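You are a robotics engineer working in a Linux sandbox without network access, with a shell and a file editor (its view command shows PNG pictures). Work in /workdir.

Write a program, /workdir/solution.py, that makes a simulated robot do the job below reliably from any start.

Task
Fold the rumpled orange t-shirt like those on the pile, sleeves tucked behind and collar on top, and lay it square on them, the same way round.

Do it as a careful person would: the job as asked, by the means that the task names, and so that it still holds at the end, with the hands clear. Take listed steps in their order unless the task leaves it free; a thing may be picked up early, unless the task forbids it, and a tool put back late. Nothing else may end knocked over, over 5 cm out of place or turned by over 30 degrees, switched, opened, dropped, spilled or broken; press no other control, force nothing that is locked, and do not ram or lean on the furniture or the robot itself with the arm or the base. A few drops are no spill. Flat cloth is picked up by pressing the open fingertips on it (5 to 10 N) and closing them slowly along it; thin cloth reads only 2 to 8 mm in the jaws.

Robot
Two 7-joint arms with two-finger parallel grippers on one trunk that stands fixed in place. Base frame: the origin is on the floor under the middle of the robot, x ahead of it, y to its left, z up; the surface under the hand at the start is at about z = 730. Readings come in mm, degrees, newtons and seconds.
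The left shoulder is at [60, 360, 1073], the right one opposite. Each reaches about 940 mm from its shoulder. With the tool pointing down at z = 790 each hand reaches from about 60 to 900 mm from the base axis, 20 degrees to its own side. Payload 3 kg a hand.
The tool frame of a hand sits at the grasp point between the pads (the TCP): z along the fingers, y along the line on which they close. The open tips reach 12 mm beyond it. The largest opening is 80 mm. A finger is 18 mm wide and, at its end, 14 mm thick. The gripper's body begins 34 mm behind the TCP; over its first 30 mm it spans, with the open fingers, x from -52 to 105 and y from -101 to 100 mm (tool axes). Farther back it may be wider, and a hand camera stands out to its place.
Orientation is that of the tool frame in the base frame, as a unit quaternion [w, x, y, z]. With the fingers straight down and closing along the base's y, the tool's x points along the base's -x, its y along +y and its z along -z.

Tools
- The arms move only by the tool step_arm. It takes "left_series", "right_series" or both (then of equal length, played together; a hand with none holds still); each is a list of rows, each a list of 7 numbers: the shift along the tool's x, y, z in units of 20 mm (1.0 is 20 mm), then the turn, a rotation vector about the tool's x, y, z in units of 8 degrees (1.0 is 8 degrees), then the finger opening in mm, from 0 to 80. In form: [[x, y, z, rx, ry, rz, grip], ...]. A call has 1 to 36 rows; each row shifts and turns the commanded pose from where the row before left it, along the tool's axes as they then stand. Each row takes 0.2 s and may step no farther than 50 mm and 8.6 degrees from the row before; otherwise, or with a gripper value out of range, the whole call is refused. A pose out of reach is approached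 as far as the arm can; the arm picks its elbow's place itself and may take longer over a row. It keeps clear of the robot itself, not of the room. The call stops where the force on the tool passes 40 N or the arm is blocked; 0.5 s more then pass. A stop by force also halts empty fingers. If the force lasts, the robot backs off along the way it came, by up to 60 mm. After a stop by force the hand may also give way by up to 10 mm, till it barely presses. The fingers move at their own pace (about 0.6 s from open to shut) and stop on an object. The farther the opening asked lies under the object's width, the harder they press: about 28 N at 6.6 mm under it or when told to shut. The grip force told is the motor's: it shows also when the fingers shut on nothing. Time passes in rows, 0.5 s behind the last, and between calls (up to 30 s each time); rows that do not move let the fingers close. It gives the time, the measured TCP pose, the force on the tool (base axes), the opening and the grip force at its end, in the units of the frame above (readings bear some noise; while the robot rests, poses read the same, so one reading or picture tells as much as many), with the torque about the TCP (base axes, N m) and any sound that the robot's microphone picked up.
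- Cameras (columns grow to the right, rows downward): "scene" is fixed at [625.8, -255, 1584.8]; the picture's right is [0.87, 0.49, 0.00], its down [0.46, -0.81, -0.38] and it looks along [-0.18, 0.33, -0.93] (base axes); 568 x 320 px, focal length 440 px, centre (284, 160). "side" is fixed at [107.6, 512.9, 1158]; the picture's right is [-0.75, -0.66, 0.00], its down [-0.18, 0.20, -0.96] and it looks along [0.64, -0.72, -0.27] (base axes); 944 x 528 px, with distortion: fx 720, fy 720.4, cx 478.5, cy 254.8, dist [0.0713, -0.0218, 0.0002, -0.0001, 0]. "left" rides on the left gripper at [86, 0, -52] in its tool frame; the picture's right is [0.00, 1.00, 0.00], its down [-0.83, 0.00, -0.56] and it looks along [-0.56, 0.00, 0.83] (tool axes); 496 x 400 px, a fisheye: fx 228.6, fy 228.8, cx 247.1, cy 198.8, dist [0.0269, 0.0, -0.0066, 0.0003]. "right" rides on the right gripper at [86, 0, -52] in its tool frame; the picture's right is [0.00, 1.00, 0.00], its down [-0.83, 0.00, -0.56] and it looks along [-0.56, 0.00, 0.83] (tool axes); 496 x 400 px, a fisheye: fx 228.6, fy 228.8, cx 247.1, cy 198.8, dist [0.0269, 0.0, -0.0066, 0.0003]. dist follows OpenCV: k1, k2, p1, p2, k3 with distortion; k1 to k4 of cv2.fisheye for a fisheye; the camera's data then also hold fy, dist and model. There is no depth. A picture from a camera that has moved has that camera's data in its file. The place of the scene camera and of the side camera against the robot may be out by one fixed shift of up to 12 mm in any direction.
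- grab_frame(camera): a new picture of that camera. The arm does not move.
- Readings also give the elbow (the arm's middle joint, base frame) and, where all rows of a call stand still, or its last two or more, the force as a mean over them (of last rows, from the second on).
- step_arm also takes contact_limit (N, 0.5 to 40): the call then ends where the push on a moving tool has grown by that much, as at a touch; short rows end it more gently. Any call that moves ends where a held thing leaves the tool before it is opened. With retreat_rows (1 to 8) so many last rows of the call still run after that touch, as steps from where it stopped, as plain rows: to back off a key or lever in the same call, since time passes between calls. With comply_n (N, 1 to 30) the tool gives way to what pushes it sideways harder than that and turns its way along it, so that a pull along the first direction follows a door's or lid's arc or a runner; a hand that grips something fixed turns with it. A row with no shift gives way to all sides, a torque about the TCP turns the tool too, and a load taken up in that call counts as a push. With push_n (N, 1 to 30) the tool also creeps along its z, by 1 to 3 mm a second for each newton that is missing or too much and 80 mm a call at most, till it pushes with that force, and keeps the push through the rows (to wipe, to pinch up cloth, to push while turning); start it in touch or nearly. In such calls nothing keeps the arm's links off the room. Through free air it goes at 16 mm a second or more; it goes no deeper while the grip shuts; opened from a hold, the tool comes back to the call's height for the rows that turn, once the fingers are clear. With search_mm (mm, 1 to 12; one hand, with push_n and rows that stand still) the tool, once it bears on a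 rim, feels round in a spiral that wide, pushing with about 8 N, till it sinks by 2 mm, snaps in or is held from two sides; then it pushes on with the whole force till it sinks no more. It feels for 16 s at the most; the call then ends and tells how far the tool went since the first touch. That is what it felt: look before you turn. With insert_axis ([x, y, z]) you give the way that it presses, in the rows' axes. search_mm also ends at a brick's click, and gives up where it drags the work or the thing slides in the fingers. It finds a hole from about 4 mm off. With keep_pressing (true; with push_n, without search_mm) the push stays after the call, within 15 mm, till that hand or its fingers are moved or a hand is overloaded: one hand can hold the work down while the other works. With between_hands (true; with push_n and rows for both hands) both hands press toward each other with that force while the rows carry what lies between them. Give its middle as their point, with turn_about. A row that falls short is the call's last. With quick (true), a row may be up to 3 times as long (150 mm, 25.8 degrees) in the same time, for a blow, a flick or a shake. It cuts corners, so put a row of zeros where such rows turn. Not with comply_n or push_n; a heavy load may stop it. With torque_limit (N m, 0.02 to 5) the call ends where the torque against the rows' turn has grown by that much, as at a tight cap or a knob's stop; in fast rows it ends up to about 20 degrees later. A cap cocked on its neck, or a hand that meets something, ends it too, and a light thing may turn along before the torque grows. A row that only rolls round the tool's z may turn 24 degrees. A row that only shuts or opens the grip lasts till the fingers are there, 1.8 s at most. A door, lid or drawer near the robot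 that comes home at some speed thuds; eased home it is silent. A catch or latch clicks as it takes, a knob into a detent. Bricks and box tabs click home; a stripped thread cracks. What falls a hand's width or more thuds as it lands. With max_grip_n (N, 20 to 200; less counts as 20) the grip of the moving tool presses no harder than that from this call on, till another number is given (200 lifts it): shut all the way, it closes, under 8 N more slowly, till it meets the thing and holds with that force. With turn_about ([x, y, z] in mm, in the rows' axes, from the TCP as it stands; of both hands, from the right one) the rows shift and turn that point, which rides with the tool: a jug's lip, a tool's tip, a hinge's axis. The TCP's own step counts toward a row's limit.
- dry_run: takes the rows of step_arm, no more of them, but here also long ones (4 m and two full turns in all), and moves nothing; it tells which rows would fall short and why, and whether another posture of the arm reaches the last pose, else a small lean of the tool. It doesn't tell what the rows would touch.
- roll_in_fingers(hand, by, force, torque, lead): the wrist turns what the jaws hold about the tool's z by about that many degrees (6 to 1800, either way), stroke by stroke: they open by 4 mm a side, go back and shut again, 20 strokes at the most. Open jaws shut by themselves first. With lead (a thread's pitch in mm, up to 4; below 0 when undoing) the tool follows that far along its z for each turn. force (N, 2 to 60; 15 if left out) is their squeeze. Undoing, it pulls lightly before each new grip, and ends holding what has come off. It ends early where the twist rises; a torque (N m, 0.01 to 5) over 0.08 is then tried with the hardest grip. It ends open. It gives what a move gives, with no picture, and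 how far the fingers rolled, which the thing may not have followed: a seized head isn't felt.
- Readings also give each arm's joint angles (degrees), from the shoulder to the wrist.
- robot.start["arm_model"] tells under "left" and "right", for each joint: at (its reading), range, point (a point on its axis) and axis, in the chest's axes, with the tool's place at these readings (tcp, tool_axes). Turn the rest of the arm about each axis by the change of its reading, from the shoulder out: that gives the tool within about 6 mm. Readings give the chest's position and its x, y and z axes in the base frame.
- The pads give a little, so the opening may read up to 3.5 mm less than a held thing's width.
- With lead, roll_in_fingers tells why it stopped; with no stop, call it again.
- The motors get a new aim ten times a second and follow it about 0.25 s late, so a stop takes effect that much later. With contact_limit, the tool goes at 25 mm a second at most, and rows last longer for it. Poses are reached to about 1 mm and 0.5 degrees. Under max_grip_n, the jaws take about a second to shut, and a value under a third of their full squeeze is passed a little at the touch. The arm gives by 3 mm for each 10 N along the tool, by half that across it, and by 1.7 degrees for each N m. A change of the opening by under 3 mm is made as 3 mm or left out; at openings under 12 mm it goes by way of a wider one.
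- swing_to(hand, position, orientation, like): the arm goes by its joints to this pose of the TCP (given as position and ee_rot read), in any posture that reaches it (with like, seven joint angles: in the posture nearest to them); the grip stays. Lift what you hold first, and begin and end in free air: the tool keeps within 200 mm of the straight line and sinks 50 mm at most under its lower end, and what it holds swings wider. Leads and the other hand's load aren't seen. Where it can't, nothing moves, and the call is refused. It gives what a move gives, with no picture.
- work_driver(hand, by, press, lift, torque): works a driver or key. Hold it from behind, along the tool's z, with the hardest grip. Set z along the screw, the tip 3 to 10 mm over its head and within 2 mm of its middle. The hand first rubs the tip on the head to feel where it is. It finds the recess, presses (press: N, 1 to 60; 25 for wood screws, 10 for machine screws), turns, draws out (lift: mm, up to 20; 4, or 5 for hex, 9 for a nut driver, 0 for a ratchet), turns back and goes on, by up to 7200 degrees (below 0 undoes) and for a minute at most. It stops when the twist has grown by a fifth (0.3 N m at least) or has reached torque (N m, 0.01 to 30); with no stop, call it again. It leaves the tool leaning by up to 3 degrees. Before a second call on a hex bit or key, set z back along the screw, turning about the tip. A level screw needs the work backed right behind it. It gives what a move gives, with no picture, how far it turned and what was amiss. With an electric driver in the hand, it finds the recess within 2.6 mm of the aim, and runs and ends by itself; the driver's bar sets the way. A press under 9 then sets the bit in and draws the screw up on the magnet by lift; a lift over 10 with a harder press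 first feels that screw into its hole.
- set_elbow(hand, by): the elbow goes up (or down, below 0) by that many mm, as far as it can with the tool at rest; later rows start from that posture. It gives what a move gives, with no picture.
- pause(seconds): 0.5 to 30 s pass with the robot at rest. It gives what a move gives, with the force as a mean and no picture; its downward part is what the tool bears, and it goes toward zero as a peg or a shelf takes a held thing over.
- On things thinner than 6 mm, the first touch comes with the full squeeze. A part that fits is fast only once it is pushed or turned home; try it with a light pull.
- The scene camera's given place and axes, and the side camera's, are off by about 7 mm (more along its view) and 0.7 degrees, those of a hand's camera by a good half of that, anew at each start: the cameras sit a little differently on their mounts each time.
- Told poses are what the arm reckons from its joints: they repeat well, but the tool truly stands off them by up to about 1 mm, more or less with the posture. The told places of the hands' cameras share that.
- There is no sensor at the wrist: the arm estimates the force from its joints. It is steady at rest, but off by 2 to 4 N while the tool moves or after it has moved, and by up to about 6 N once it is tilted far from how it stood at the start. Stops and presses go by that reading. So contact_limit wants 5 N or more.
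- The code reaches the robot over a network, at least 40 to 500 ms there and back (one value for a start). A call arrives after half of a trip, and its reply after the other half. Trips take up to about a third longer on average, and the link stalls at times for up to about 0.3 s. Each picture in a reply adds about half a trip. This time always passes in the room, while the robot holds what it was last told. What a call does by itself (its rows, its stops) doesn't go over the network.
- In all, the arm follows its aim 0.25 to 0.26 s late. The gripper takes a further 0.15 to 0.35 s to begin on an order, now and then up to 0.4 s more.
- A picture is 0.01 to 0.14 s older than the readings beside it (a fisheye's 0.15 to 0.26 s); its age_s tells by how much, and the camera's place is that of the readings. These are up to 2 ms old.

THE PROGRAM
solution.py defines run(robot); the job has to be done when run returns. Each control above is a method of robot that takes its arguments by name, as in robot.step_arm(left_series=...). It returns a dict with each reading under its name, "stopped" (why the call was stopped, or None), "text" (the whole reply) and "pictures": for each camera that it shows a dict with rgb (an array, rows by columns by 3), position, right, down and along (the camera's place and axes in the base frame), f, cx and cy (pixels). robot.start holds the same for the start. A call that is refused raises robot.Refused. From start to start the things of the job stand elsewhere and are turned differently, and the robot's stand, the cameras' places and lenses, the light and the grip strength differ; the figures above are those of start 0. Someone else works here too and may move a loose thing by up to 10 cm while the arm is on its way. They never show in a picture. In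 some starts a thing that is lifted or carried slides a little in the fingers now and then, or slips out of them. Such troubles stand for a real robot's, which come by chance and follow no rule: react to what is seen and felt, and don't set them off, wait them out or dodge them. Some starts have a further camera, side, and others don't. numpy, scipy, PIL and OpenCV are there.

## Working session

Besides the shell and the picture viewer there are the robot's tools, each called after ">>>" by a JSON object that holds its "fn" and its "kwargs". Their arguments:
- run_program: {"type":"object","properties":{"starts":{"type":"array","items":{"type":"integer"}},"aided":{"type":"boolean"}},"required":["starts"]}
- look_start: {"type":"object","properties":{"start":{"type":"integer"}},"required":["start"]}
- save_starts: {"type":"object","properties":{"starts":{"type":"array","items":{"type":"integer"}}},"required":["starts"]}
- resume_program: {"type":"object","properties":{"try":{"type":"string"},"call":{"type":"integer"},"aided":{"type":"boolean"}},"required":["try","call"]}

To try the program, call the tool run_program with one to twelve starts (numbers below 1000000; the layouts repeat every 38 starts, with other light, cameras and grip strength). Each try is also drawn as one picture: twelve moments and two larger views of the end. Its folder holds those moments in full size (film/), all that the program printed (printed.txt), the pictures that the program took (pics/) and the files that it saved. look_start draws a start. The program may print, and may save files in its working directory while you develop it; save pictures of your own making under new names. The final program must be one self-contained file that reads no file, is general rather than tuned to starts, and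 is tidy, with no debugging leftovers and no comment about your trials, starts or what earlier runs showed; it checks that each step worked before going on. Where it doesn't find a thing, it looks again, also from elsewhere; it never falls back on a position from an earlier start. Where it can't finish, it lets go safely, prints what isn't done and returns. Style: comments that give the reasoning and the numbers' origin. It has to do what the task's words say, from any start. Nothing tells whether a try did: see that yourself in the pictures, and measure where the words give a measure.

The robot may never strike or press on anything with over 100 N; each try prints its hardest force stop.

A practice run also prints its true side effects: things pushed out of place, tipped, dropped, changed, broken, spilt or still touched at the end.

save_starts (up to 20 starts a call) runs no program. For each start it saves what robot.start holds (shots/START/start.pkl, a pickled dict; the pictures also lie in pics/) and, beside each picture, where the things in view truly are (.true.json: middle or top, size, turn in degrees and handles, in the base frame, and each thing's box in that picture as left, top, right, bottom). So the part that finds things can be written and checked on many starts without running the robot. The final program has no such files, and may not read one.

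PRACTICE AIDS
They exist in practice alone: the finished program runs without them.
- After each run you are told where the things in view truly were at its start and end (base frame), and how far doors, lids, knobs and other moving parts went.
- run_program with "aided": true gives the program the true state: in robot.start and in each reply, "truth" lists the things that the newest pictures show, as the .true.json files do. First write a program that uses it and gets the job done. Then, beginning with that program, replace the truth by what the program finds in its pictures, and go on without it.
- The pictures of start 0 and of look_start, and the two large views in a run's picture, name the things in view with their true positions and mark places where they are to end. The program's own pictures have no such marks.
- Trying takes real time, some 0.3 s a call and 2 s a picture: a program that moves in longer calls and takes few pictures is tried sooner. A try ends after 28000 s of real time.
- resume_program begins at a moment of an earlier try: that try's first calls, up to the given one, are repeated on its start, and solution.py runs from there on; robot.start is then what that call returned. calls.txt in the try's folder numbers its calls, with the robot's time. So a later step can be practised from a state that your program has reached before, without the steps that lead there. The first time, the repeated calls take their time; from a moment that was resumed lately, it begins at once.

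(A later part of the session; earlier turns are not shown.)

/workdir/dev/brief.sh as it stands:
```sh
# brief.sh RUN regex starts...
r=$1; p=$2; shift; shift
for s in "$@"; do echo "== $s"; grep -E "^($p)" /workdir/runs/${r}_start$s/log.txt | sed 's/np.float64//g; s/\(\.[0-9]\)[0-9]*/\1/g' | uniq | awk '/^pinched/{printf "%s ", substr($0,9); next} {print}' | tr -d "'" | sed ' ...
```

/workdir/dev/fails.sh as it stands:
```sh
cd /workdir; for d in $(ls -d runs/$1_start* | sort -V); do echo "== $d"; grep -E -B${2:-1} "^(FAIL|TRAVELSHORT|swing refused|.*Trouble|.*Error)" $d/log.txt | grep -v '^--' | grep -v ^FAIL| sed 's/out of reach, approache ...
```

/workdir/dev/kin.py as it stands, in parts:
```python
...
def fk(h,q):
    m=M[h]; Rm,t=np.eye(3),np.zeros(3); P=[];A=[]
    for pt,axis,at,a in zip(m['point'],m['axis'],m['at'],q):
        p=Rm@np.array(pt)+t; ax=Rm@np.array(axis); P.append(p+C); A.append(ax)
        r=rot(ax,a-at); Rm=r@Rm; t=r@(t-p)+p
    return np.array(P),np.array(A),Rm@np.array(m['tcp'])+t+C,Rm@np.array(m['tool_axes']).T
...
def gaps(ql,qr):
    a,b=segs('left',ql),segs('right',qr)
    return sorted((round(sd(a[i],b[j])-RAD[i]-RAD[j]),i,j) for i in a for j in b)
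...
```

View /workdir/view/a.jpg

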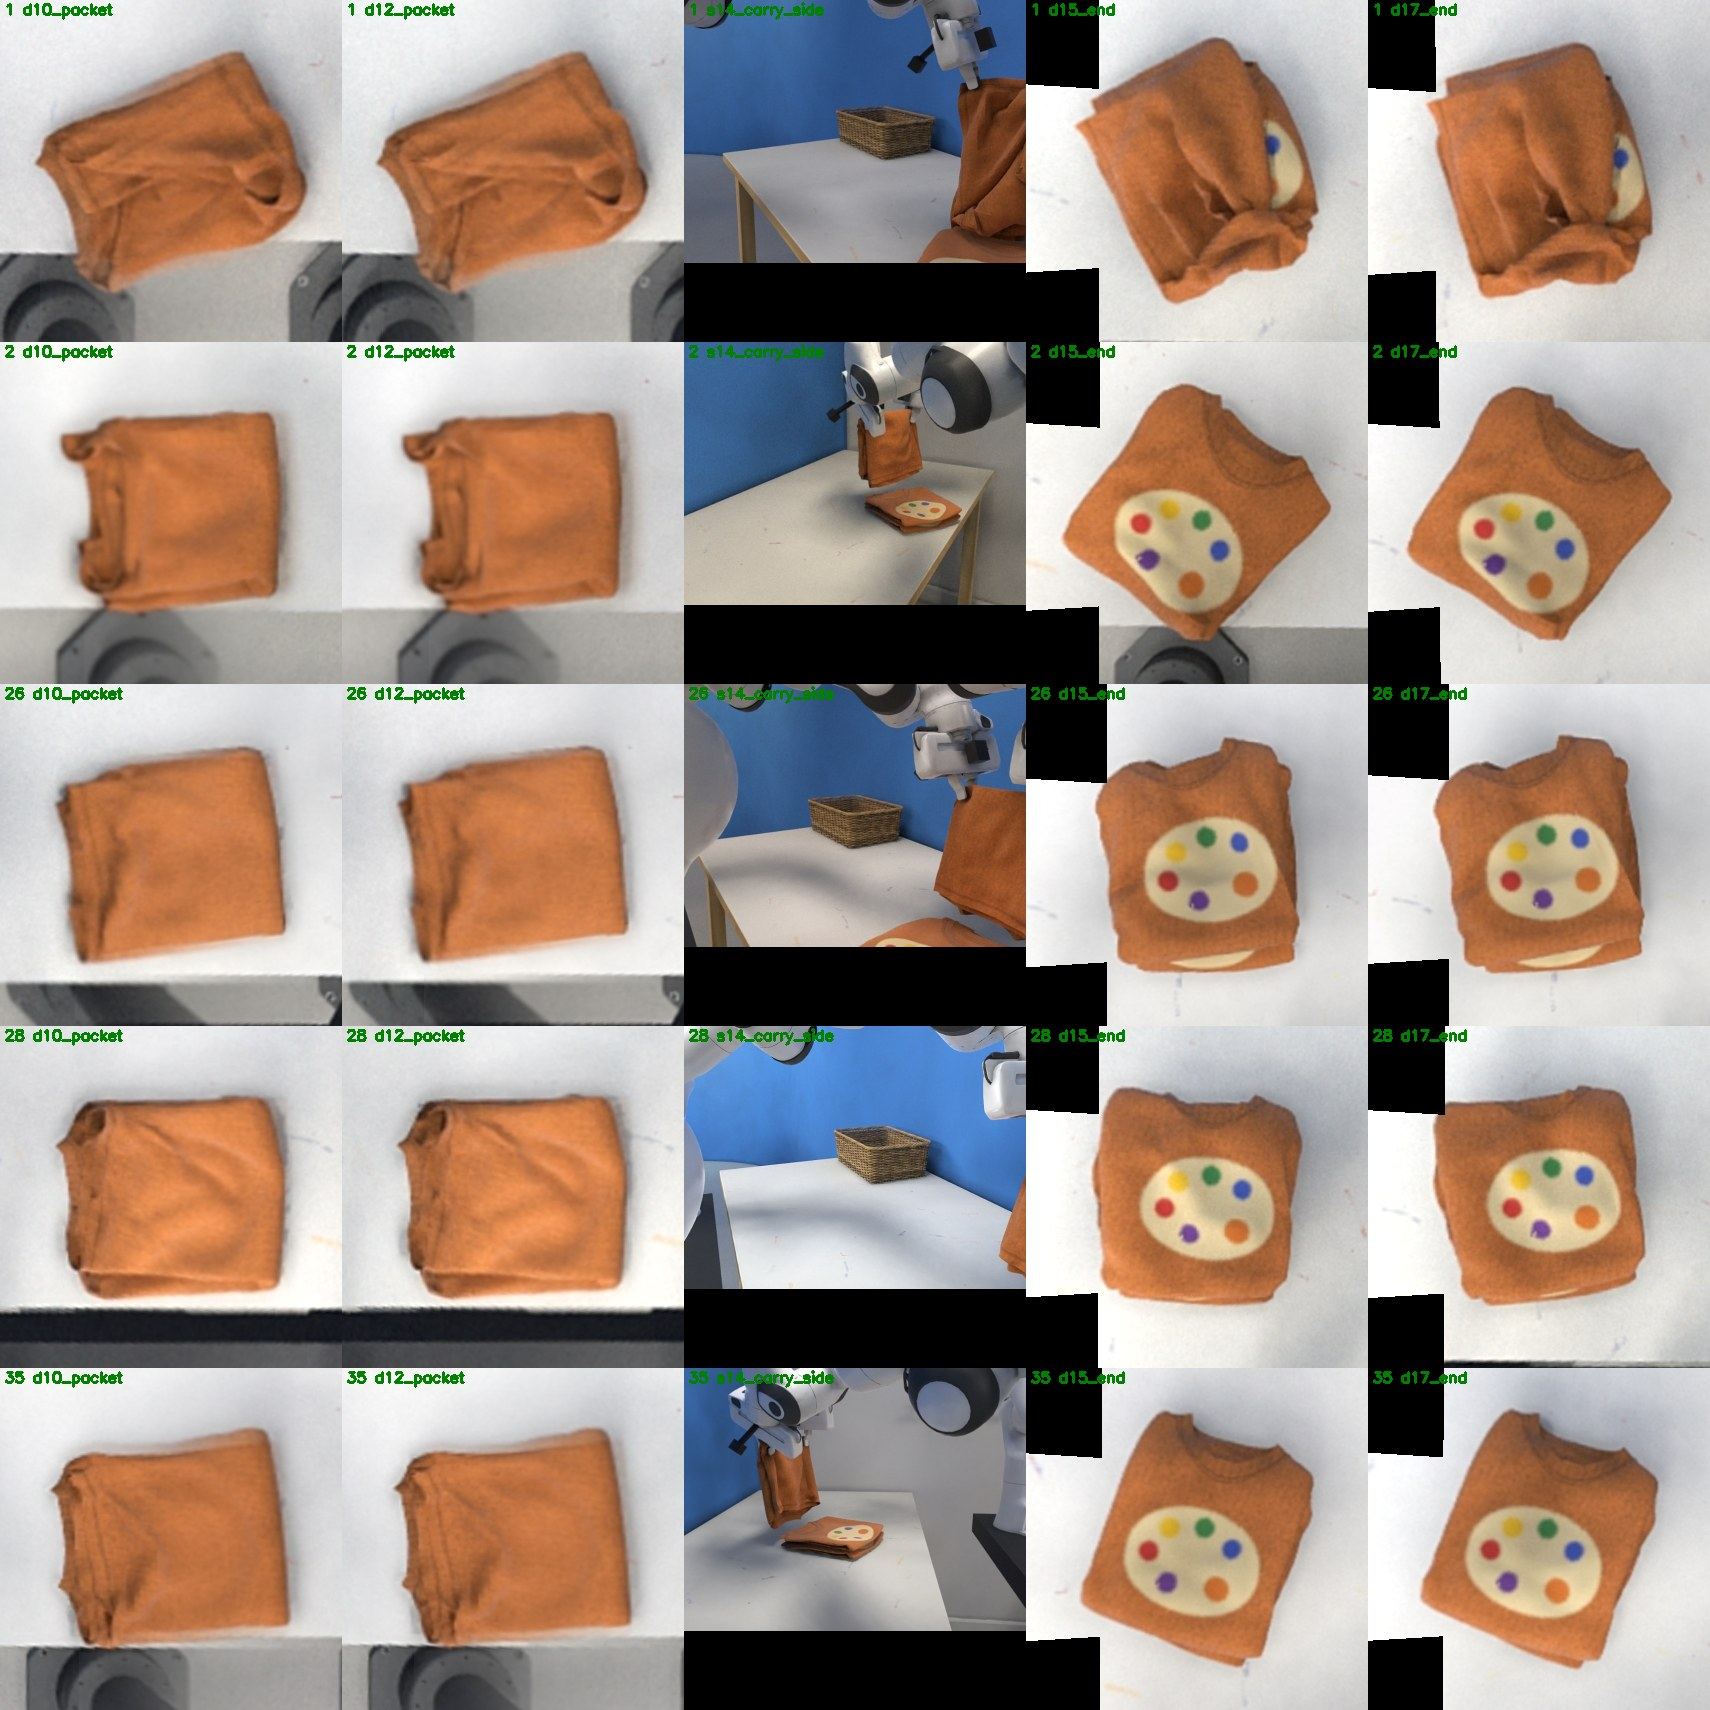

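```bash
cd /workdir && for s in 6 7 10 11 21 13 0; do echo "== $s"; grep -v ' pic ' runs/022_start$s/log.txt | grep -B7 '^TROUBLE' | grep -v '^abreast' | sed 's/np.float64//g; s/\[[0-9]*s t=[0-9.]*\] //; s/the force on the tool passed its limit.*measured one/FORCE/; s/; the commanded pose is now the measured one//; s/approached as far as the arm can//' | tail -6 | cut -c1-270; done; sh dev/brief.sh 022 'pinched|abreast' 1 2 26 28 35
```

```text
== 6
#94 dry left hand would fall short: row 2, 3 (row 2: the arm would meet the other arm; short by 10.0 mm and 0.0 degrees; another posture of the arm reaches the last pose)
#95 swin 0 {'hand': 'left'} | l [425,-121,950] F[0,1,-1] w43.9 q[15,33,41,98,-8,72,-123] 
#96 swin 0 {'hand': 'right'} | r [269,-345,951] F[-1,0,-1] w43.8 q[-4,-39,4,171,7,71,-4] 
PERFORM fold_in_half 28 {(0.5, 0.5): 2, (0.0, 0.5): 2, (0.5, 0.0): 2, (0.5, 1.0): 2, (1.0, 0.5): 2, (0.0, 0.0): 2, (0.0, 1.0): 2, (1.0, 0.0): 2, (1.0, 1.0): 2}
#97 step 4  | l [426,-198,863] F[1,1,0] w43.9 q[8,77,75,78,-54,87,-100] | r [269,-268,863] F[-1,0,1] w43.8 q[6,-16,15,170,17,51,8] stopped in row 4 (left hand): the arm was blocked (arm near the other arm) left hand out of reach, : row 4 (row 4: the arm would meet the o
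TROUBLE a move fell short: stopped in row 4 (left hand): the arm was blocked (arm near the other arm) ['run', 'work', 'fold_in_half', 'perform', 'act', 'pinch_abreast', 'move', '_play']
== 7
#86 step 2  | l [631,-136,793] F[-2,-1,0] w43.6 q[37,70,6,45,-2,75,-137] | r [465,-135,794] F[0,-2,-1] w43.6 q[30,20,-3,150,-12,-3,36] 
#87 step 6  | l [631,-137,751] F[-2,-1,2] w43.6 q[37,74,7,44,-2,71,-138] | r [465,-134,750] F[0,-3,0] w43.6 q[32,29,-5,147,-12,-9,36] 
#88 step 4 {'push_n': 7.0} | l [632,-136,746] F[-1,-1,6] w3.2 q[37,75,7,44,-2,70,-138] | r [466,-134,748] F[-1,-3,6] w3.2 q[32,30,-5,147,-11,-10,37] 
pinched {'left': 3.2, 'right': 3.2}
#89 step 4  | l [630,-136,746] F[-1,-1,1] w59.6 q[37,74,7,47,-2,69,-138] | r [465,-134,748] F[0,-1,0] w59.2 q[32,29,-5,147,-11,-9,36] stopped in row 4 (right hand): FORCE
TROUBLE a move fell short: stopped in row 4 (right hand): FORCE ['run', 'work', 'fold_in_half', 'perform', 'act', 'pinch_abreast', 'pinch', 'move', '_play']
== 10
#86 step 3  | l [438,-158,794] F[0,2,1] w44.1 q[17,57,42,89,-25,64,-114] | r [269,-162,794] F[1,0,2] w44.1 q[21,4,23,171,11,12,31] 
#87 step 6  | l [438,-159,752] F[1,1,2] w44.1 q[19,62,40,86,-26,61,-115] | r [269,-163,749] F[0,1,2] w44.1 q[28,19,13,171,4,-11,34] 
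#88 step 4 {'push_n': 7.0} | l [436,-158,750] F[0,0,6] w2.3 q[19,62,40,87,-26,61,-114] | r [269,-162,748] F[0,2,8] w3.1 q[27,20,14,171,4,-11,34] 
pinched {'left': 2.3, 'right': 3.1}
#89 step 4  | l [437,-159,748] F[0,0,2] w56.9 q[19,62,40,86,-27,61,-115] | r [269,-164,749] F[1,1,1] w60.5 q[26,19,14,171,3,-10,34] stopped in row 4 (left hand): FORCE
TROUBLE a move fell short: stopped in row 4 (left hand): FORCE ['run', 'work', 'fold_in_half', 'perform', 'act', 'pinch_abreast', 'pinch', 'move', '_play']
== 11
#102 dry left hand would fall short: row 3, 4, 5, 6, 7, 8, 9, 24 (row 3: the arm would meet the other arm; short by 18.0 mm and 0.0 degrees; another posture of the arm reaches the last pose)
#103 swin 0 {'hand': 'left'} | l [710,3,950] F[1,0,0] w55.9 q[32,41,-2,77,-6,61,-147] 
#104 swin 0 {'hand': 'right'} | r [553,-210,950] F[0,0,-2] w55.9 q[13,0,3,147,-4,12,20] 
PERFORM fold_in_half 36 {(0.5, 0.5): 3, (0.0, 0.5): 3, (0.5, 0.0): 3, (0.5, 1.0): 3, (1.0, 0.5): 3, (0.0, 0.0): 3, (0.0, 1.0): 3, (1.0, 0.0): 3, (1.0, 1.0): 3}
#105 step 4  | l [710,-74,862] F[1,1,-1] w55.9 q[10,70,51,56,-57,74,-126] | r [556,-136,864] F[1,-1,-2] w55.9 q[31,16,-9,140,-20,4,43] stopped in row 4 (left hand): the arm was blocked (arm near the other arm) left hand out of reach, : row 4 (row 4: the arm would meet t
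TROUBLE a move fell short: stopped in row 4 (left hand): the arm was blocked (arm near the other arm) ['run', 'work', 'fold_in_half', 'perform', 'act', 'pinch_abreast', 'move', '_play']
== 21
#115 dry left hand would fall short: row 2, 3, 4 (row 2: the arm would meet the other arm; short by 17.0 mm and 0.0 degrees; another posture of the arm reaches the last pose)
#116 swin 0 {'hand': 'left'} | l [649,-118,950] F[0,-1,0] w56.0 q[39,39,4,84,-29,48,-120] 
#117 swin 0 {'hand': 'right'} | r [492,-327,950] F[3,-1,0] w55.7 q[0,-13,5,159,15,18,-8] 
PERFORM fold_in_half 36 {(0.5, 0.5): 2, (0.0, 0.5): 2, (0.5, 0.0): 2, (0.5, 1.0): 2, (1.0, 0.5): 2, (0.0, 0.0): 2, (0.0, 1.0): 2, (1.0, 0.0): 2, (1.0, 1.0): 2}
#118 step 4  | l [649,-181,880] F[0,-1,1] w56.0 q[26,59,34,66,-57,59,-108] | r [493,-245,859] F[0,-1,1] w55.7 q[9,6,6,157,0,0,14]  left hand out of reach, : row 3 (row 3: the arm would meet the other arm; short by 28.0 mm and 0.0 degrees)
TROUBLE a move fell short: out of reach ['run', 'work', 'fold_in_half', 'perform', 'act', 'pinch_abreast', 'move', '_play']
== 13
#74 step 2  | l [552,-213,794] F[-2,0,0] w55.8 q[43,70,10,46,-2,75,-132] | r [396,-212,794] F[0,0,2] w55.5 q[9,12,15,163,13,2,10] 
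#75 step 6  | l [552,-213,751] F[-2,0,0] w55.8 q[43,74,10,45,-2,71,-131] | r [396,-213,751] F[0,-1,1] w55.5 q[10,22,14,160,12,-7,9] 
#76 step 4 {'push_n': 7.0} | l [551,-213,747] F[-1,0,7] w8.1 q[43,74,10,47,-2,69,-132] | r [396,-212,746] F[0,-2,7] w4.7 q[11,23,13,160,12,-7,9] 
pinched {'left': 8.1, 'right': 4.7}
#77 step 18  | l [544,-51,938] F[0,-1,0] w7.4 q[6,35,39,96,-13,67,-131] | r [395,-60,940] F[0,0,0] w4.7 q[40,-5,3,147,-3,36,43]  right hand out of reach, : row 13 (row 13: the arm would meet the other arm; short by 5.0 mm and 0.0 degrees)
TROUBLE a move fell short: out of reach ['run', 'work', 'fold_in_half', 'perform', 'act', 'follow', 'move', '_play']
== 0
#14 step 14  | r [543,-52,793] F[1,0,0] w43.9 q[29,31,3,121,-4,28,22] 
#15 step 6  | r [543,-52,746] F[1,1,1] w43.9 q[30,38,2,119,-4,23,23] 
#16 step 4 {'push_n': 7.0} | r [543,-50,744] F[2,1,7] w4.6 q[29,38,3,119,-4,23,23] 
pinched {'right': 4.6}
#17 step 21  | l [736,302,1130] F[-1,-2,-2] w3.6 q[23,25,-24,78,10,80,-87] | r [738,-189,1118] F[1,1,0] w4.6 q[16,28,-3,73,1,80,13] stopped in row 19 (right hand): FORCE
TROUBLE a move fell short: stopped in row 19 (right hand): FORCE ['run', 'work', 'open_up', 'lay_diagonal', 'move', '_play']
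== 1
{L3.6} {R2.9} {L3.6} {L3.4, R2.9} {L3.6, R2.1} {R4.4} {L3.4, R4.4} abreast {L([669.0, -159.0], (-6.0)), R([516.0, -187.0], (19.0))}
{L7.1, R3.1} {R72.2} abreast {L([632.0, 52.0], (14.0)), R([476.0, 15.0], (14.0))}
{L2.9, R4.2} {L3.1} {L2.7} 
== 2
{L3.6} {R3.4} {L3.2} {L3.4, R1.6} {R4.8} {L2.8, R3.6} {L4.6} {L3.2, R3.4} abreast {L([648.0, 4.0], (12.0)), R([492.0, 4.0], (16.0))}
{L8.4, R4.6} abreast {L([641.0, 197.0], (14.0)), R([480.0, 194.0], (14.0))}
{L9.2, R4.6} 
== 26
{L4.0} {R3.6} {L6.0} {L4.2, R2.2} {R5.0} {L3.8, R4.2} {L3.6, R3.6} abreast {L([485.0, -77.0], (20.0)), R([329.0, -85.0], (0.0))}
{L6.0, R4.0} abreast {L([478.0, 70.0], (20.0)), R([319.0, 51.0], (0.0))}
{L9.2, R6.8} 
== 28
{L3.8} {R3.8} {L5.5} {L3.6, R4.0} {L3.4, R2.7} {R5.0} {L3.6, R3.4} abreast {L([422.0, -59.0], (20.0)), R([266.0, -58.0], (0.0))}
{L3.8, R3.4} {R4.0} abreast {L([413.0, 21.0], (20.0)), R([253.0, 15.0], (0.0))}
{L7.3, R6.1} 
== 35
{L3.8} {R3.2} {L3.2} {L3.2, R3.2} {L3.2, R1.9} {R4.3} {L3.2, R3.5} abreast {L([565.0, -84.0], (20.0)), R([410.0, -98.0], (5.0))}
{L3.8, R3.0} {R3.2} {R3.5} abreast {L([552.0, 128.0], (20.0)), R([393.0, 110.0], (3.0))}
{L8.4, R7.8} 
```

```bash
cd /workdir && python3 - <<'E'
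import sys; sys.path.insert(0,'dev')
from kin import *
for n,ql,qr in ((6,[8,77,75,78,-54,87,-100],[6,-16,15,170,17,51,8]),(11,[10,70,51,56,-57,74,-126],[31,16,-9,140,-20,4,43]),(21,[26,59,34,66,-57,59,-108],[9,6,6,157,0,0,14]),(13,[6,35,39,96,-13,67,-131],[40,-5,3,147,-3,36,43]),
  ('13ok',[43,74,10,47,-2,69,-132],[11,23,13,160,12,-7,9]),('7ok',[37,75,7,44,-2,70,-138],[32,30,-5,147,-11,-10,37]),('10ok',[19,62,40,87,-26,61,-114],[27,20,14,171,4,-11,34]),('26old',[-23,1,14,142,-2,57,-183],[52,35,21,96,-15,52,-105]),('10old',[21,-18,-16,148,0,68,-164],[70,33,5,85,-3,63,71])):
    print(n,gaps(ql,qr)[:4],fk('left',ql)[3][:,2].round(2),fk('right',qr)[3][:,2].round(2),fk('left',ql)[0][3].round())
E
grep -h '^abreast' runs/022_start{6,11,21,13}/log.txt | uniq | sed 's/np.float64//g'; grep -h '^PERFORM fold_in_half\|^PERFORM carry' runs/022_start*/log.txt | cut -c1-150
```

```text
6 [(34, 'w56', 'w7'), (38, 'w7', 'w56'), (39, 'w56', 'w56'), (41, 'w7', 'w7')] [-0.35  0.09 -0.93] [-0.43  0.01 -0.9 ] [ 359.  237. 1123.]
11 [(79, 'fore', 'hand'), (83, 'fore', 'w7'), (84, 'fore', 'w56'), (85, 'w56', 'hand')] [ 0.08  0.09 -0.99] [ 0.35  0.07 -0.93] [ 359.  242. 1132.]
21 [(27, 'w56', 'w56'), (29, 'w7', 'w56'), (31, 'w56', 'w7'), (35, 'w7', 'w7')] [ 0.37  0.07 -0.93] [ 0.28  0.09 -0.96] [ 315.  184. 1177.]
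13 [(43, 'fore', 'w56'), (49, 'fore', 'w7'), (54, 'w56', 'w56'), (61, 'w56', 'w7')] [-0.24  0.   -0.97] [ 0.05 -0.   -1.  ] [ 287.  284. 1295.]
13ok [(49, 'fore', 'w56'), (56, 'fore', 'w7'), (58, 'w56', 'w56'), (65, 'w56', 'w7')] [-0.21  0.03 -0.98] [ 0.05  0.09 -1.  ] [ 289.  127. 1082.]
7ok [(55, 'fore', 'w56'), (62, 'fore', 'w7'), (79, 'w56', 'w56'), (84, 'w56', 'w7')] [-0.17  0.03 -0.98] [ 0.2   0.1  -0.97] [ 315.  155. 1075.]
10ok [(97, 'fore', 'w56'), (101, 'w7', 'w7'), (102, 'w56', 'w56'), (104, 'fore', 'w7')] [-0.36  0.08 -0.93] [-0.04  0.06 -1.  ] [ 335.  209. 1165.]
26old [(43, 'fore', 'w7'), (56, 'fore', 'w56'), (68, 'hand', 'cam'), (96, 'w56', 'w56')] [-0.34 -0.03 -0.94] [-0. -0. -1.] [ 147.  375. 1387.]
10old [(-45, 'fore', 'w7'), (-22, 'fore', 'w56'), (26, 'base', 'cam'), (27, 'w56', 'w56')] [-0.33 -0.05 -0.94] [-0.   -0.01 -1.  ] [  47.  389. 1398.]
abreast {'left': ([425.0, -231.0], (20.0)), 'right': ([269.0, -235.0], (-15.0))}
abreast {'left': ([710.0, -108.0], (-5.0)), 'right': ([554.0, -100.0], (20.0))}
abreast {'left': ([649.0, -228.0], (-22.0)), 'right': ([493.0, -217.0], (16.0))}
abreast {'left': ([552.0, -213.0], (14.0)), 'right': ([396.0, -213.0], (3.0))}
PERFORM fold_in_half 28 {(0.5, 0.5): 3, (0.0, 0.5): 3, (0.5, 0.0): inf}
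PERFORM carry 34 {(0.5, 0.5): inf}
PERFORM fold_in_half 28 {(0.5, 0.5): inf}
PERFORM fold_in_half 36 {(0.5, 0.5): 3, (0.0, 0.5): 3, (0.5, 0.0): 3, (0.5, 1.0): 3, (1.0, 0.5): 3, (0.0, 0.0): 3, (0.0, 1.0): 3, (1.0, 0.0): 3, (1.0,
PERFORM fold_in_half 28 {(0.5, 0.5): inf}
PERFORM fold_in_half 36 {(0.5, 0.5): inf}
PERFORM carry 19 {(0.5, 0.5): inf}
PERFORM fold_in_half 36 {(0.5, 0.5): 2, (0.0, 0.5): 2, (0.5, 0.0): 2, (0.5, 1.0): 2, (1.0, 0.5): 2, (0.0, 0.0): 2, (0.0, 1.0): 2, (1.0, 0.0): 2, (1.0,
PERFORM fold_in_half 28 {(0.5, 0.5): inf}
PERFORM carry 34 {(0.5, 0.5): inf}
PERFORM fold_in_half 36 {(0.5, 0.5): inf}
PERFORM carry 19 {(0.5, 0.5): inf}
PERFORM fold_in_half 28 {(0.5, 0.5): inf}
PERFORM carry 19 {(0.5, 0.5): inf}
PERFORM fold_in_half 28 {(0.5, 0.5): 2, (0.0, 0.5): 2, (0.5, 0.0): 2, (0.5, 1.0): 2, (1.0, 0.5): 2, (0.0, 0.0): 2, (0.0, 1.0): 2, (1.0, 0.0): 2, (1.0,
PERFORM fold_in_half 36 {(0.5, 0.5): inf}
```

```bash
cd /workdir && wc -l src/* && cat src/a_motion.py
```

```text
  275 src/a_motion.py
   78 src/b2_shape.py
  156 src/b3_finding.py
  138 src/b_vision.py
  553 src/c_job.py
   55 src/z_dev.py
 1255 total
import contextlib
import itertools
import re

import cv2
import numpy as np
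from scipy.spatial import cKDTree
from scipy.spatial.transform import Rotation, Slerp

TABLE = 730.0
HANDS = ("left", "right")
OUT = {"left": 1.0, "right": -1.0}      # sign of y on a hand's own side
SHOULDER = {h: np.array([60.0, 360.0 * OUT[h], 1073.0]) for h in HANDS}
DOWN = np.diag([-1.0, 1.0, -1.0])       # fingers down, closing along y
TIP = 12.0                              # the fingertips reach this far past the TCP


class Trouble(Exception):
    """A step did not come out as planned; the table has to be looked at anew."""


def other(hand):
    return "right" if hand == "left" else "left"


def unit(v):
    v = np.asarray(v, float)
    return v / max(np.linalg.norm(v), 1e-9)


def heading(v):
    return float(np.degrees(np.arctan2(v[1], v[0])))


def way(degrees):
    return np.array([np.cos(np.radians(degrees)), np.sin(np.radians(degrees))])


def wrap(degrees, middle=0.0, period=360.0):
    return (degrees - middle + period / 2) % period - period / 2 + middle


# ---------------------------------------------------------------- moving

def spare_reach(hand, position, finger_axis):
    """How much farther (mm) the wrist could go. From the arm model: the wrist centre lies
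    207 mm behind the TCP and 88 mm off the tool's axis, and at most 719 mm from the shoulder."""
    to_shoulder = SHOULDER[hand] - (position - 207.0 * finger_axis)
    along = np.sum(to_shoulder * finger_axis, -1)
    across = np.sqrt(np.maximum(np.sum(to_shoulder ** 2, -1) - along ** 2, 0.0))
    return 719.0 - np.hypot(along, across - 88.0)


def attitude(yaw, pitch, roll):
    """Tool axes. At yaw 0 the hand's camera is on the robot's side and looks ahead;
    a positive pitch swings the fingers ahead, a positive roll to the hand's left."""
    angles = np.stack([yaw, -np.asarray(pitch), roll], -1)
    return Rotation.from_euler("ZYX", angles, degrees=True).as_matrix() @ DOWN


def ease_of_reach(hand, position, finger_axis):
    """Zero where the wrist is neither stretched out nor folded up, else the mm that are missing.
    The elbow's range lets the wrist come no nearer to the shoulder than 212 mm."""
    spare = spare_reach(hand, position, finger_axis)
    return np.minimum(spare - 8.0, 0.0) + np.minimum(719.0 - spare - 228.0, 0.0)


def leaned(hand, poses):
    """Tool axes for rows of poses, leaning to or from the shoulder as far as reach demands."""
    axes = attitude(poses[:, 3], poses[:, 4], poses[:, 5])
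    out = poses[:, :3] - SHOULDER[hand]
    hinge = np.stack([out[:, 1], -out[:, 0], 0 * out[:, 0]], -1)
    hinge /= np.linalg.norm(hinge, axis=1, keepdims=True)
    z = axes[:, :, 2]
    hinge[spare_reach(hand, poses[:, :3], z) > 250] *= -1
    leans = np.radians(np.arange(0.0, 70.0, 0.5))[:, None, None]
    tried = (z * np.cos(leans) + np.cross(hinge, z) * np.sin(leans)
             + hinge * np.sum(hinge * z, -1, keepdims=True) * (1 - np.cos(leans)))
    best = np.argmax(ease_of_reach(hand, poses[:, :3], tried), 0)
    return Rotation.from_rotvec(hinge * leans[best, 0]).as_matrix() @ axes


def between(frames, places):
    """Poses at fractional places in a list of them; the fingers take each opening at once."""
    poses = np.stack([np.interp(places, np.arange(len(frames)), c) for c in frames.T], 1)
    poses[:, 6] = frames[np.ceil(places - 1e-6).astype(int), 6]
    return poses


def level_pitch(hand, position, yaw, wanted=0.0):
    """The pitch nearest to the wanted one that brings a spot in reach with both fingertips level,
    and the mm of reach still missing. Beyond 22 degrees the hand's camera would touch the table."""
    pitches = np.array(sorted(np.arange(-35.0, 22.5), key=lambda p: abs(p - wanted)))
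    ease = ease_of_reach(hand, np.asarray(position), attitude(yaw + 0 * pitches, pitches, 0 * pitches)[:, :, 2])
    return pitches[np.argmax(ease)], -ease.max()


def stance(hand, spot, yaw, surface=TABLE):
    """Place, yaw and pitch for a pinch. Leaning sideways lifts one fingertip off the cloth, so far
    out the hand rather turns a little. 20 mm of missing reach make a lean of about 7 degrees."""
    tried = []
    for turn in (0, 15, -15, 30, -30, 45, -45, 60, -60):
        pitch, missing = level_pitch(hand, [*spot, surface + TIP], yaw + turn)
        tried.append((max(missing, 20.0), abs(turn), yaw + turn, pitch))
    _, _, yaw, pitch = min(tried)
    return dict(xy=np.asarray(spot), yaw=yaw, pitch=pitch, roll=0)


class Arms:
    """Both arms, steered by poses [x, y, z, yaw, pitch, roll, opening] in the base frame."""

    def __init__(self, robot):
        self.robot = robot
        self.now = robot.start
        self.script = None              # while a list, moves are noted in it and not made
        self.aim = {}
        for h in HANDS:
            self.aim[h] = np.full(7, 0.0 if self.now[h + "_grasp_force"] > 10 else min(self.opening(h), 80.0))
            self._take_measured(h)

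    def at(self, hand):
        return np.array(self.now[hand + "_position"], float)

    def axes(self, hand):
        w, x, y, z = self.now[hand + "_ee_rot"]
        return Rotation.from_quat([x, y, z, w]).as_matrix()

    def opening(self, hand):
        return float(self.now[hand + "_grip_width"])

    def holds(self, hand):
        """Shut on nothing the jaws read 0, on this cloth 2 to 8 mm."""
        return self.aim[hand][6] == 0 and self.opening(hand) > 1.2

    def picture(self, hand):
        return self.robot.grab_frame(camera=hand)["pictures"][hand]

    def _take_measured(self, hand):
        yaw, pitch, roll = Rotation.from_matrix(self.axes(hand) @ DOWN).as_euler("ZYX", degrees=True)
        self.aim[hand][:6] = [*self.at(hand), wrap(yaw, -60 * OUT[hand]), -pitch, roll]

    def _keyframes(self, hand, steps, count):
        """Each step is a dict that changes the pose, or some of xy, x, y, z, yaw, pitch, roll and grip."""
        slots = {"pose": slice(0, 7), "xy": slice(0, 2), "x": 0, "y": 1, "z": 2, "yaw": 3, "pitch": 4, "roll": 5, "grip": 6}
        frames = [self.aim[hand].copy()]
        for step in list(steps) + [{}] * (count - len(steps)):
            frames.append(frames[-1].copy())
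            for name, value in step.items():
                frames[-1][slots[name]] = value
        return np.array(frames)

    def move(self, steps, pace=45.0, ease=0, wait=0, **options):
        """Take the hands through their lists of steps, in time with each other. pace is in mm a
        row; ease spreads the start and the stop over that many rows, so that hanging cloth
        swings less; wait adds rows at rest."""
        count = max(len(s) for s in steps.values())
        frames = {h: self._keyframes(h, steps.get(h, []), count) for h in HANDS}
        if self.script is not None:
            self.script += [{h: frames[h][k + 1] for h in HANDS} for k in range(count)]
            self.aim = {h: frames[h][-1].copy() for h in HANDS}
            return
        grid = np.linspace(0, count, 60 * count + 1)
        dense, axes, cost = {}, {}, np.zeros(len(grid) - 1)
        for h in steps:
            dense[h] = between(frames[h], grid)
            axes[h] = Rotation.from_matrix(leaned(h, dense[h]))
            shift = np.linalg.norm(np.diff(dense[h][:, :3], axis=0), axis=1)
            turn = np.degrees((axes[h][:-1].inv() * axes[h][1:]).magnitude())
            cost = np.maximum(cost, np.maximum(shift / pace, turn / 7.5))   # a row turns 8.6 at most
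        done = np.concatenate([[0.0], np.cumsum(cost + 1e-6)])
        rows = max(int(np.ceil(done[-1] + ease - 0.01)), 1)
        k = np.arange(rows) + 0.5
        speed = np.minimum(1.0, np.minimum(k, rows - k) / ease) if ease else np.ones(rows)
        place = np.interp(np.cumsum(speed) / speed.sum() * done[-1], done, np.arange(len(grid)))
        place = np.concatenate([place, place[-1:].repeat(wait)])
        paths = {h: (between(frames[h], place / 60), Slerp(np.arange(len(grid)), axes[h])(place).as_matrix()) for h in steps}
        for first in range(0, len(place), 36):
            self._play({h: (p[first:first + 36], r[first:first + 36]) for h, (p, r) in paths.items()}, options)

    def rows(self, steps, **options):
        """Play the steps as they are, one to a row, and go on from the height where they end."""
        if self.script is not None:
            return self.move({h: steps[h][-1:] for h in steps})
        poses = {h: self._keyframes(h, steps[h], len(steps[h]))[1:] for h in steps}
        self._play({h: (p, leaned(h, p)) for h, p in poses.items()}, options)
        for h in steps:
            self.aim[h][2] = self.at(h)[2]

    def _series(self, paths, longest=(49.5, 8.5)):
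        """Rows, each in the tool's axes as the row before leaves them."""
        series = {}
        for h, (poses, axes) in paths.items():
            position, frame, rows = self.at(h), self.axes(h), []
            for pose, wanted in zip(poses, axes):
                shift = frame.T @ (pose[:3] - position)
                turn = np.degrees(Rotation.from_matrix(frame.T @ wanted).as_rotvec())
                shift *= min(1.0, longest[0] / max(np.linalg.norm(shift), 1e-9))
                turn *= min(1.0, longest[1] / max(np.linalg.norm(turn), 1e-9))
                rows.append([*(shift / 20).tolist(), *(turn / 8).tolist(), float(pose[6])])
                position = position + frame @ shift
                frame = frame @ Rotation.from_rotvec(turn, degrees=True).as_matrix()
            series[h + "_series"] = rows
        return series

    def _play(self, paths, options):
        self.now = self.robot.step_arm(**self._series(paths), **options)
        short = False
        for h, (poses, _) in paths.items():
            self.aim[h] = poses[-1].copy()
            if np.linalg.norm(self.at(h) - poses[-1, :3]) > 12 or self.now["stopped"]:
                short = True
                self._take_measured(h)
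        if short:
            raise Trouble("a move fell short: %s" % (self.now["stopped"] or "out of reach"))

    def swing(self, hand, pose, elbow):
        """Go by the joints to a pose in free air, with the elbow from upright (0) to turned out (1).
        Turned out, it keeps the forearms apart, and the wrist from lining up with the forearm."""
        inward = -OUT[hand] * heading(pose[:2] - SHOULDER[hand][:2])
        like = [inward - 60 * elbow, 55 * elbow, 75 * elbow, 125, -60 * elbow, 55, inward + OUT[hand] * pose[3] + 20 * elbow]
        x, y, z, w = Rotation.from_matrix(leaned(hand, pose[None])[0]).as_quat().tolist()
        try:
            self.now = self.robot.swing_to(hand=hand, position=pose[:3].tolist(), orientation=[w, x, y, z],
                                           like=[float(a) for a in like])
        except self.robot.Refused as refusal:
            log('swing refused', refusal)
            return False
        self.aim[hand][:6] = pose[:6]
        if np.linalg.norm(self.at(hand) - pose[:3]) > 12 or self.now["stopped"]:
            self._take_measured(hand)
        return True

    def travel(self, goals, clear=TABLE + 200.0, upright=True):
        """Take empty hands up and over to poses in free air. An arm that has wound itself up goes
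        by its joints instead, and so does one whose elbow has strayed from upright."""
        poses = {h: self._keyframes(h, [goals[h]], 1)[-1] for h in goals}
        try:
            self.move({h: [dict(z=max(self.aim[h][2], clear)), goals[h]] for h in goals})
        except Trouble:
            if "force" in str(self.now["stopped"]):
                raise
        for h in goals:
            if np.linalg.norm(self.at(h) - poses[h][:3]) > 12 or (upright and abs(self.now[h + "_joint angles"][2]) > 35):
                self.swing(h, poses[h], 0.0)
        if any(np.linalg.norm(self.at(h) - poses[h][:3]) > 12 for h in goals):
            self.move({h: [goals[h]] for h in goals})

    def perform(self, act, hands=HANDS, elbow=0.0):
        """Carry out the moves of act, whose first pose is in free air. An arm cannot change its
        posture while it holds cloth, so a dry run first picks elbows that get through all of them."""
        aim, self.script = {h: self.aim[h].copy() for h in HANDS}, []
        try:
            act()
        finally:
            script, self.script, self.aim = self.script, None, aim
        frames = {h: np.array([s[h] for s in script]) for h in hands}
        self.travel({h: dict(pose=frames[h][0]) for h in hands}, upright=not elbow)
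        places = np.linspace(0, len(script) - 1, 36 // (len(script) - 1) * (len(script) - 1) + 1)[1:]
        paths = {h: (between(frames[h], places), leaned(h, between(frames[h], places))) for h in hands}
        posture, got = dict.fromkeys(hands, 0.0), {}

        def adopt(elbows):
            for h, e in zip(hands, elbows):
                if posture[h] != e and self.swing(h, frames[h][0], e):
                    posture[h] = e

        for elbows in sorted(itertools.product((0.0, 0.5, 1.0), repeat=len(hands)), key=lambda e: np.abs(np.subtract(e, elbow)).sum()):
            adopt(elbows)
            text = self.robot.dry_run(**self._series(paths, (np.inf, np.inf)))["text"]
            got[elbows] = min([int(row) for row in re.findall(r"row (\d+):", text)], default=np.inf)
            if got[elbows] == np.inf:
                break
        adopt(max(got, key=got.get))
        log('PERFORM', act.__qualname__.split('.')[1], len(places), got)
        act()
```

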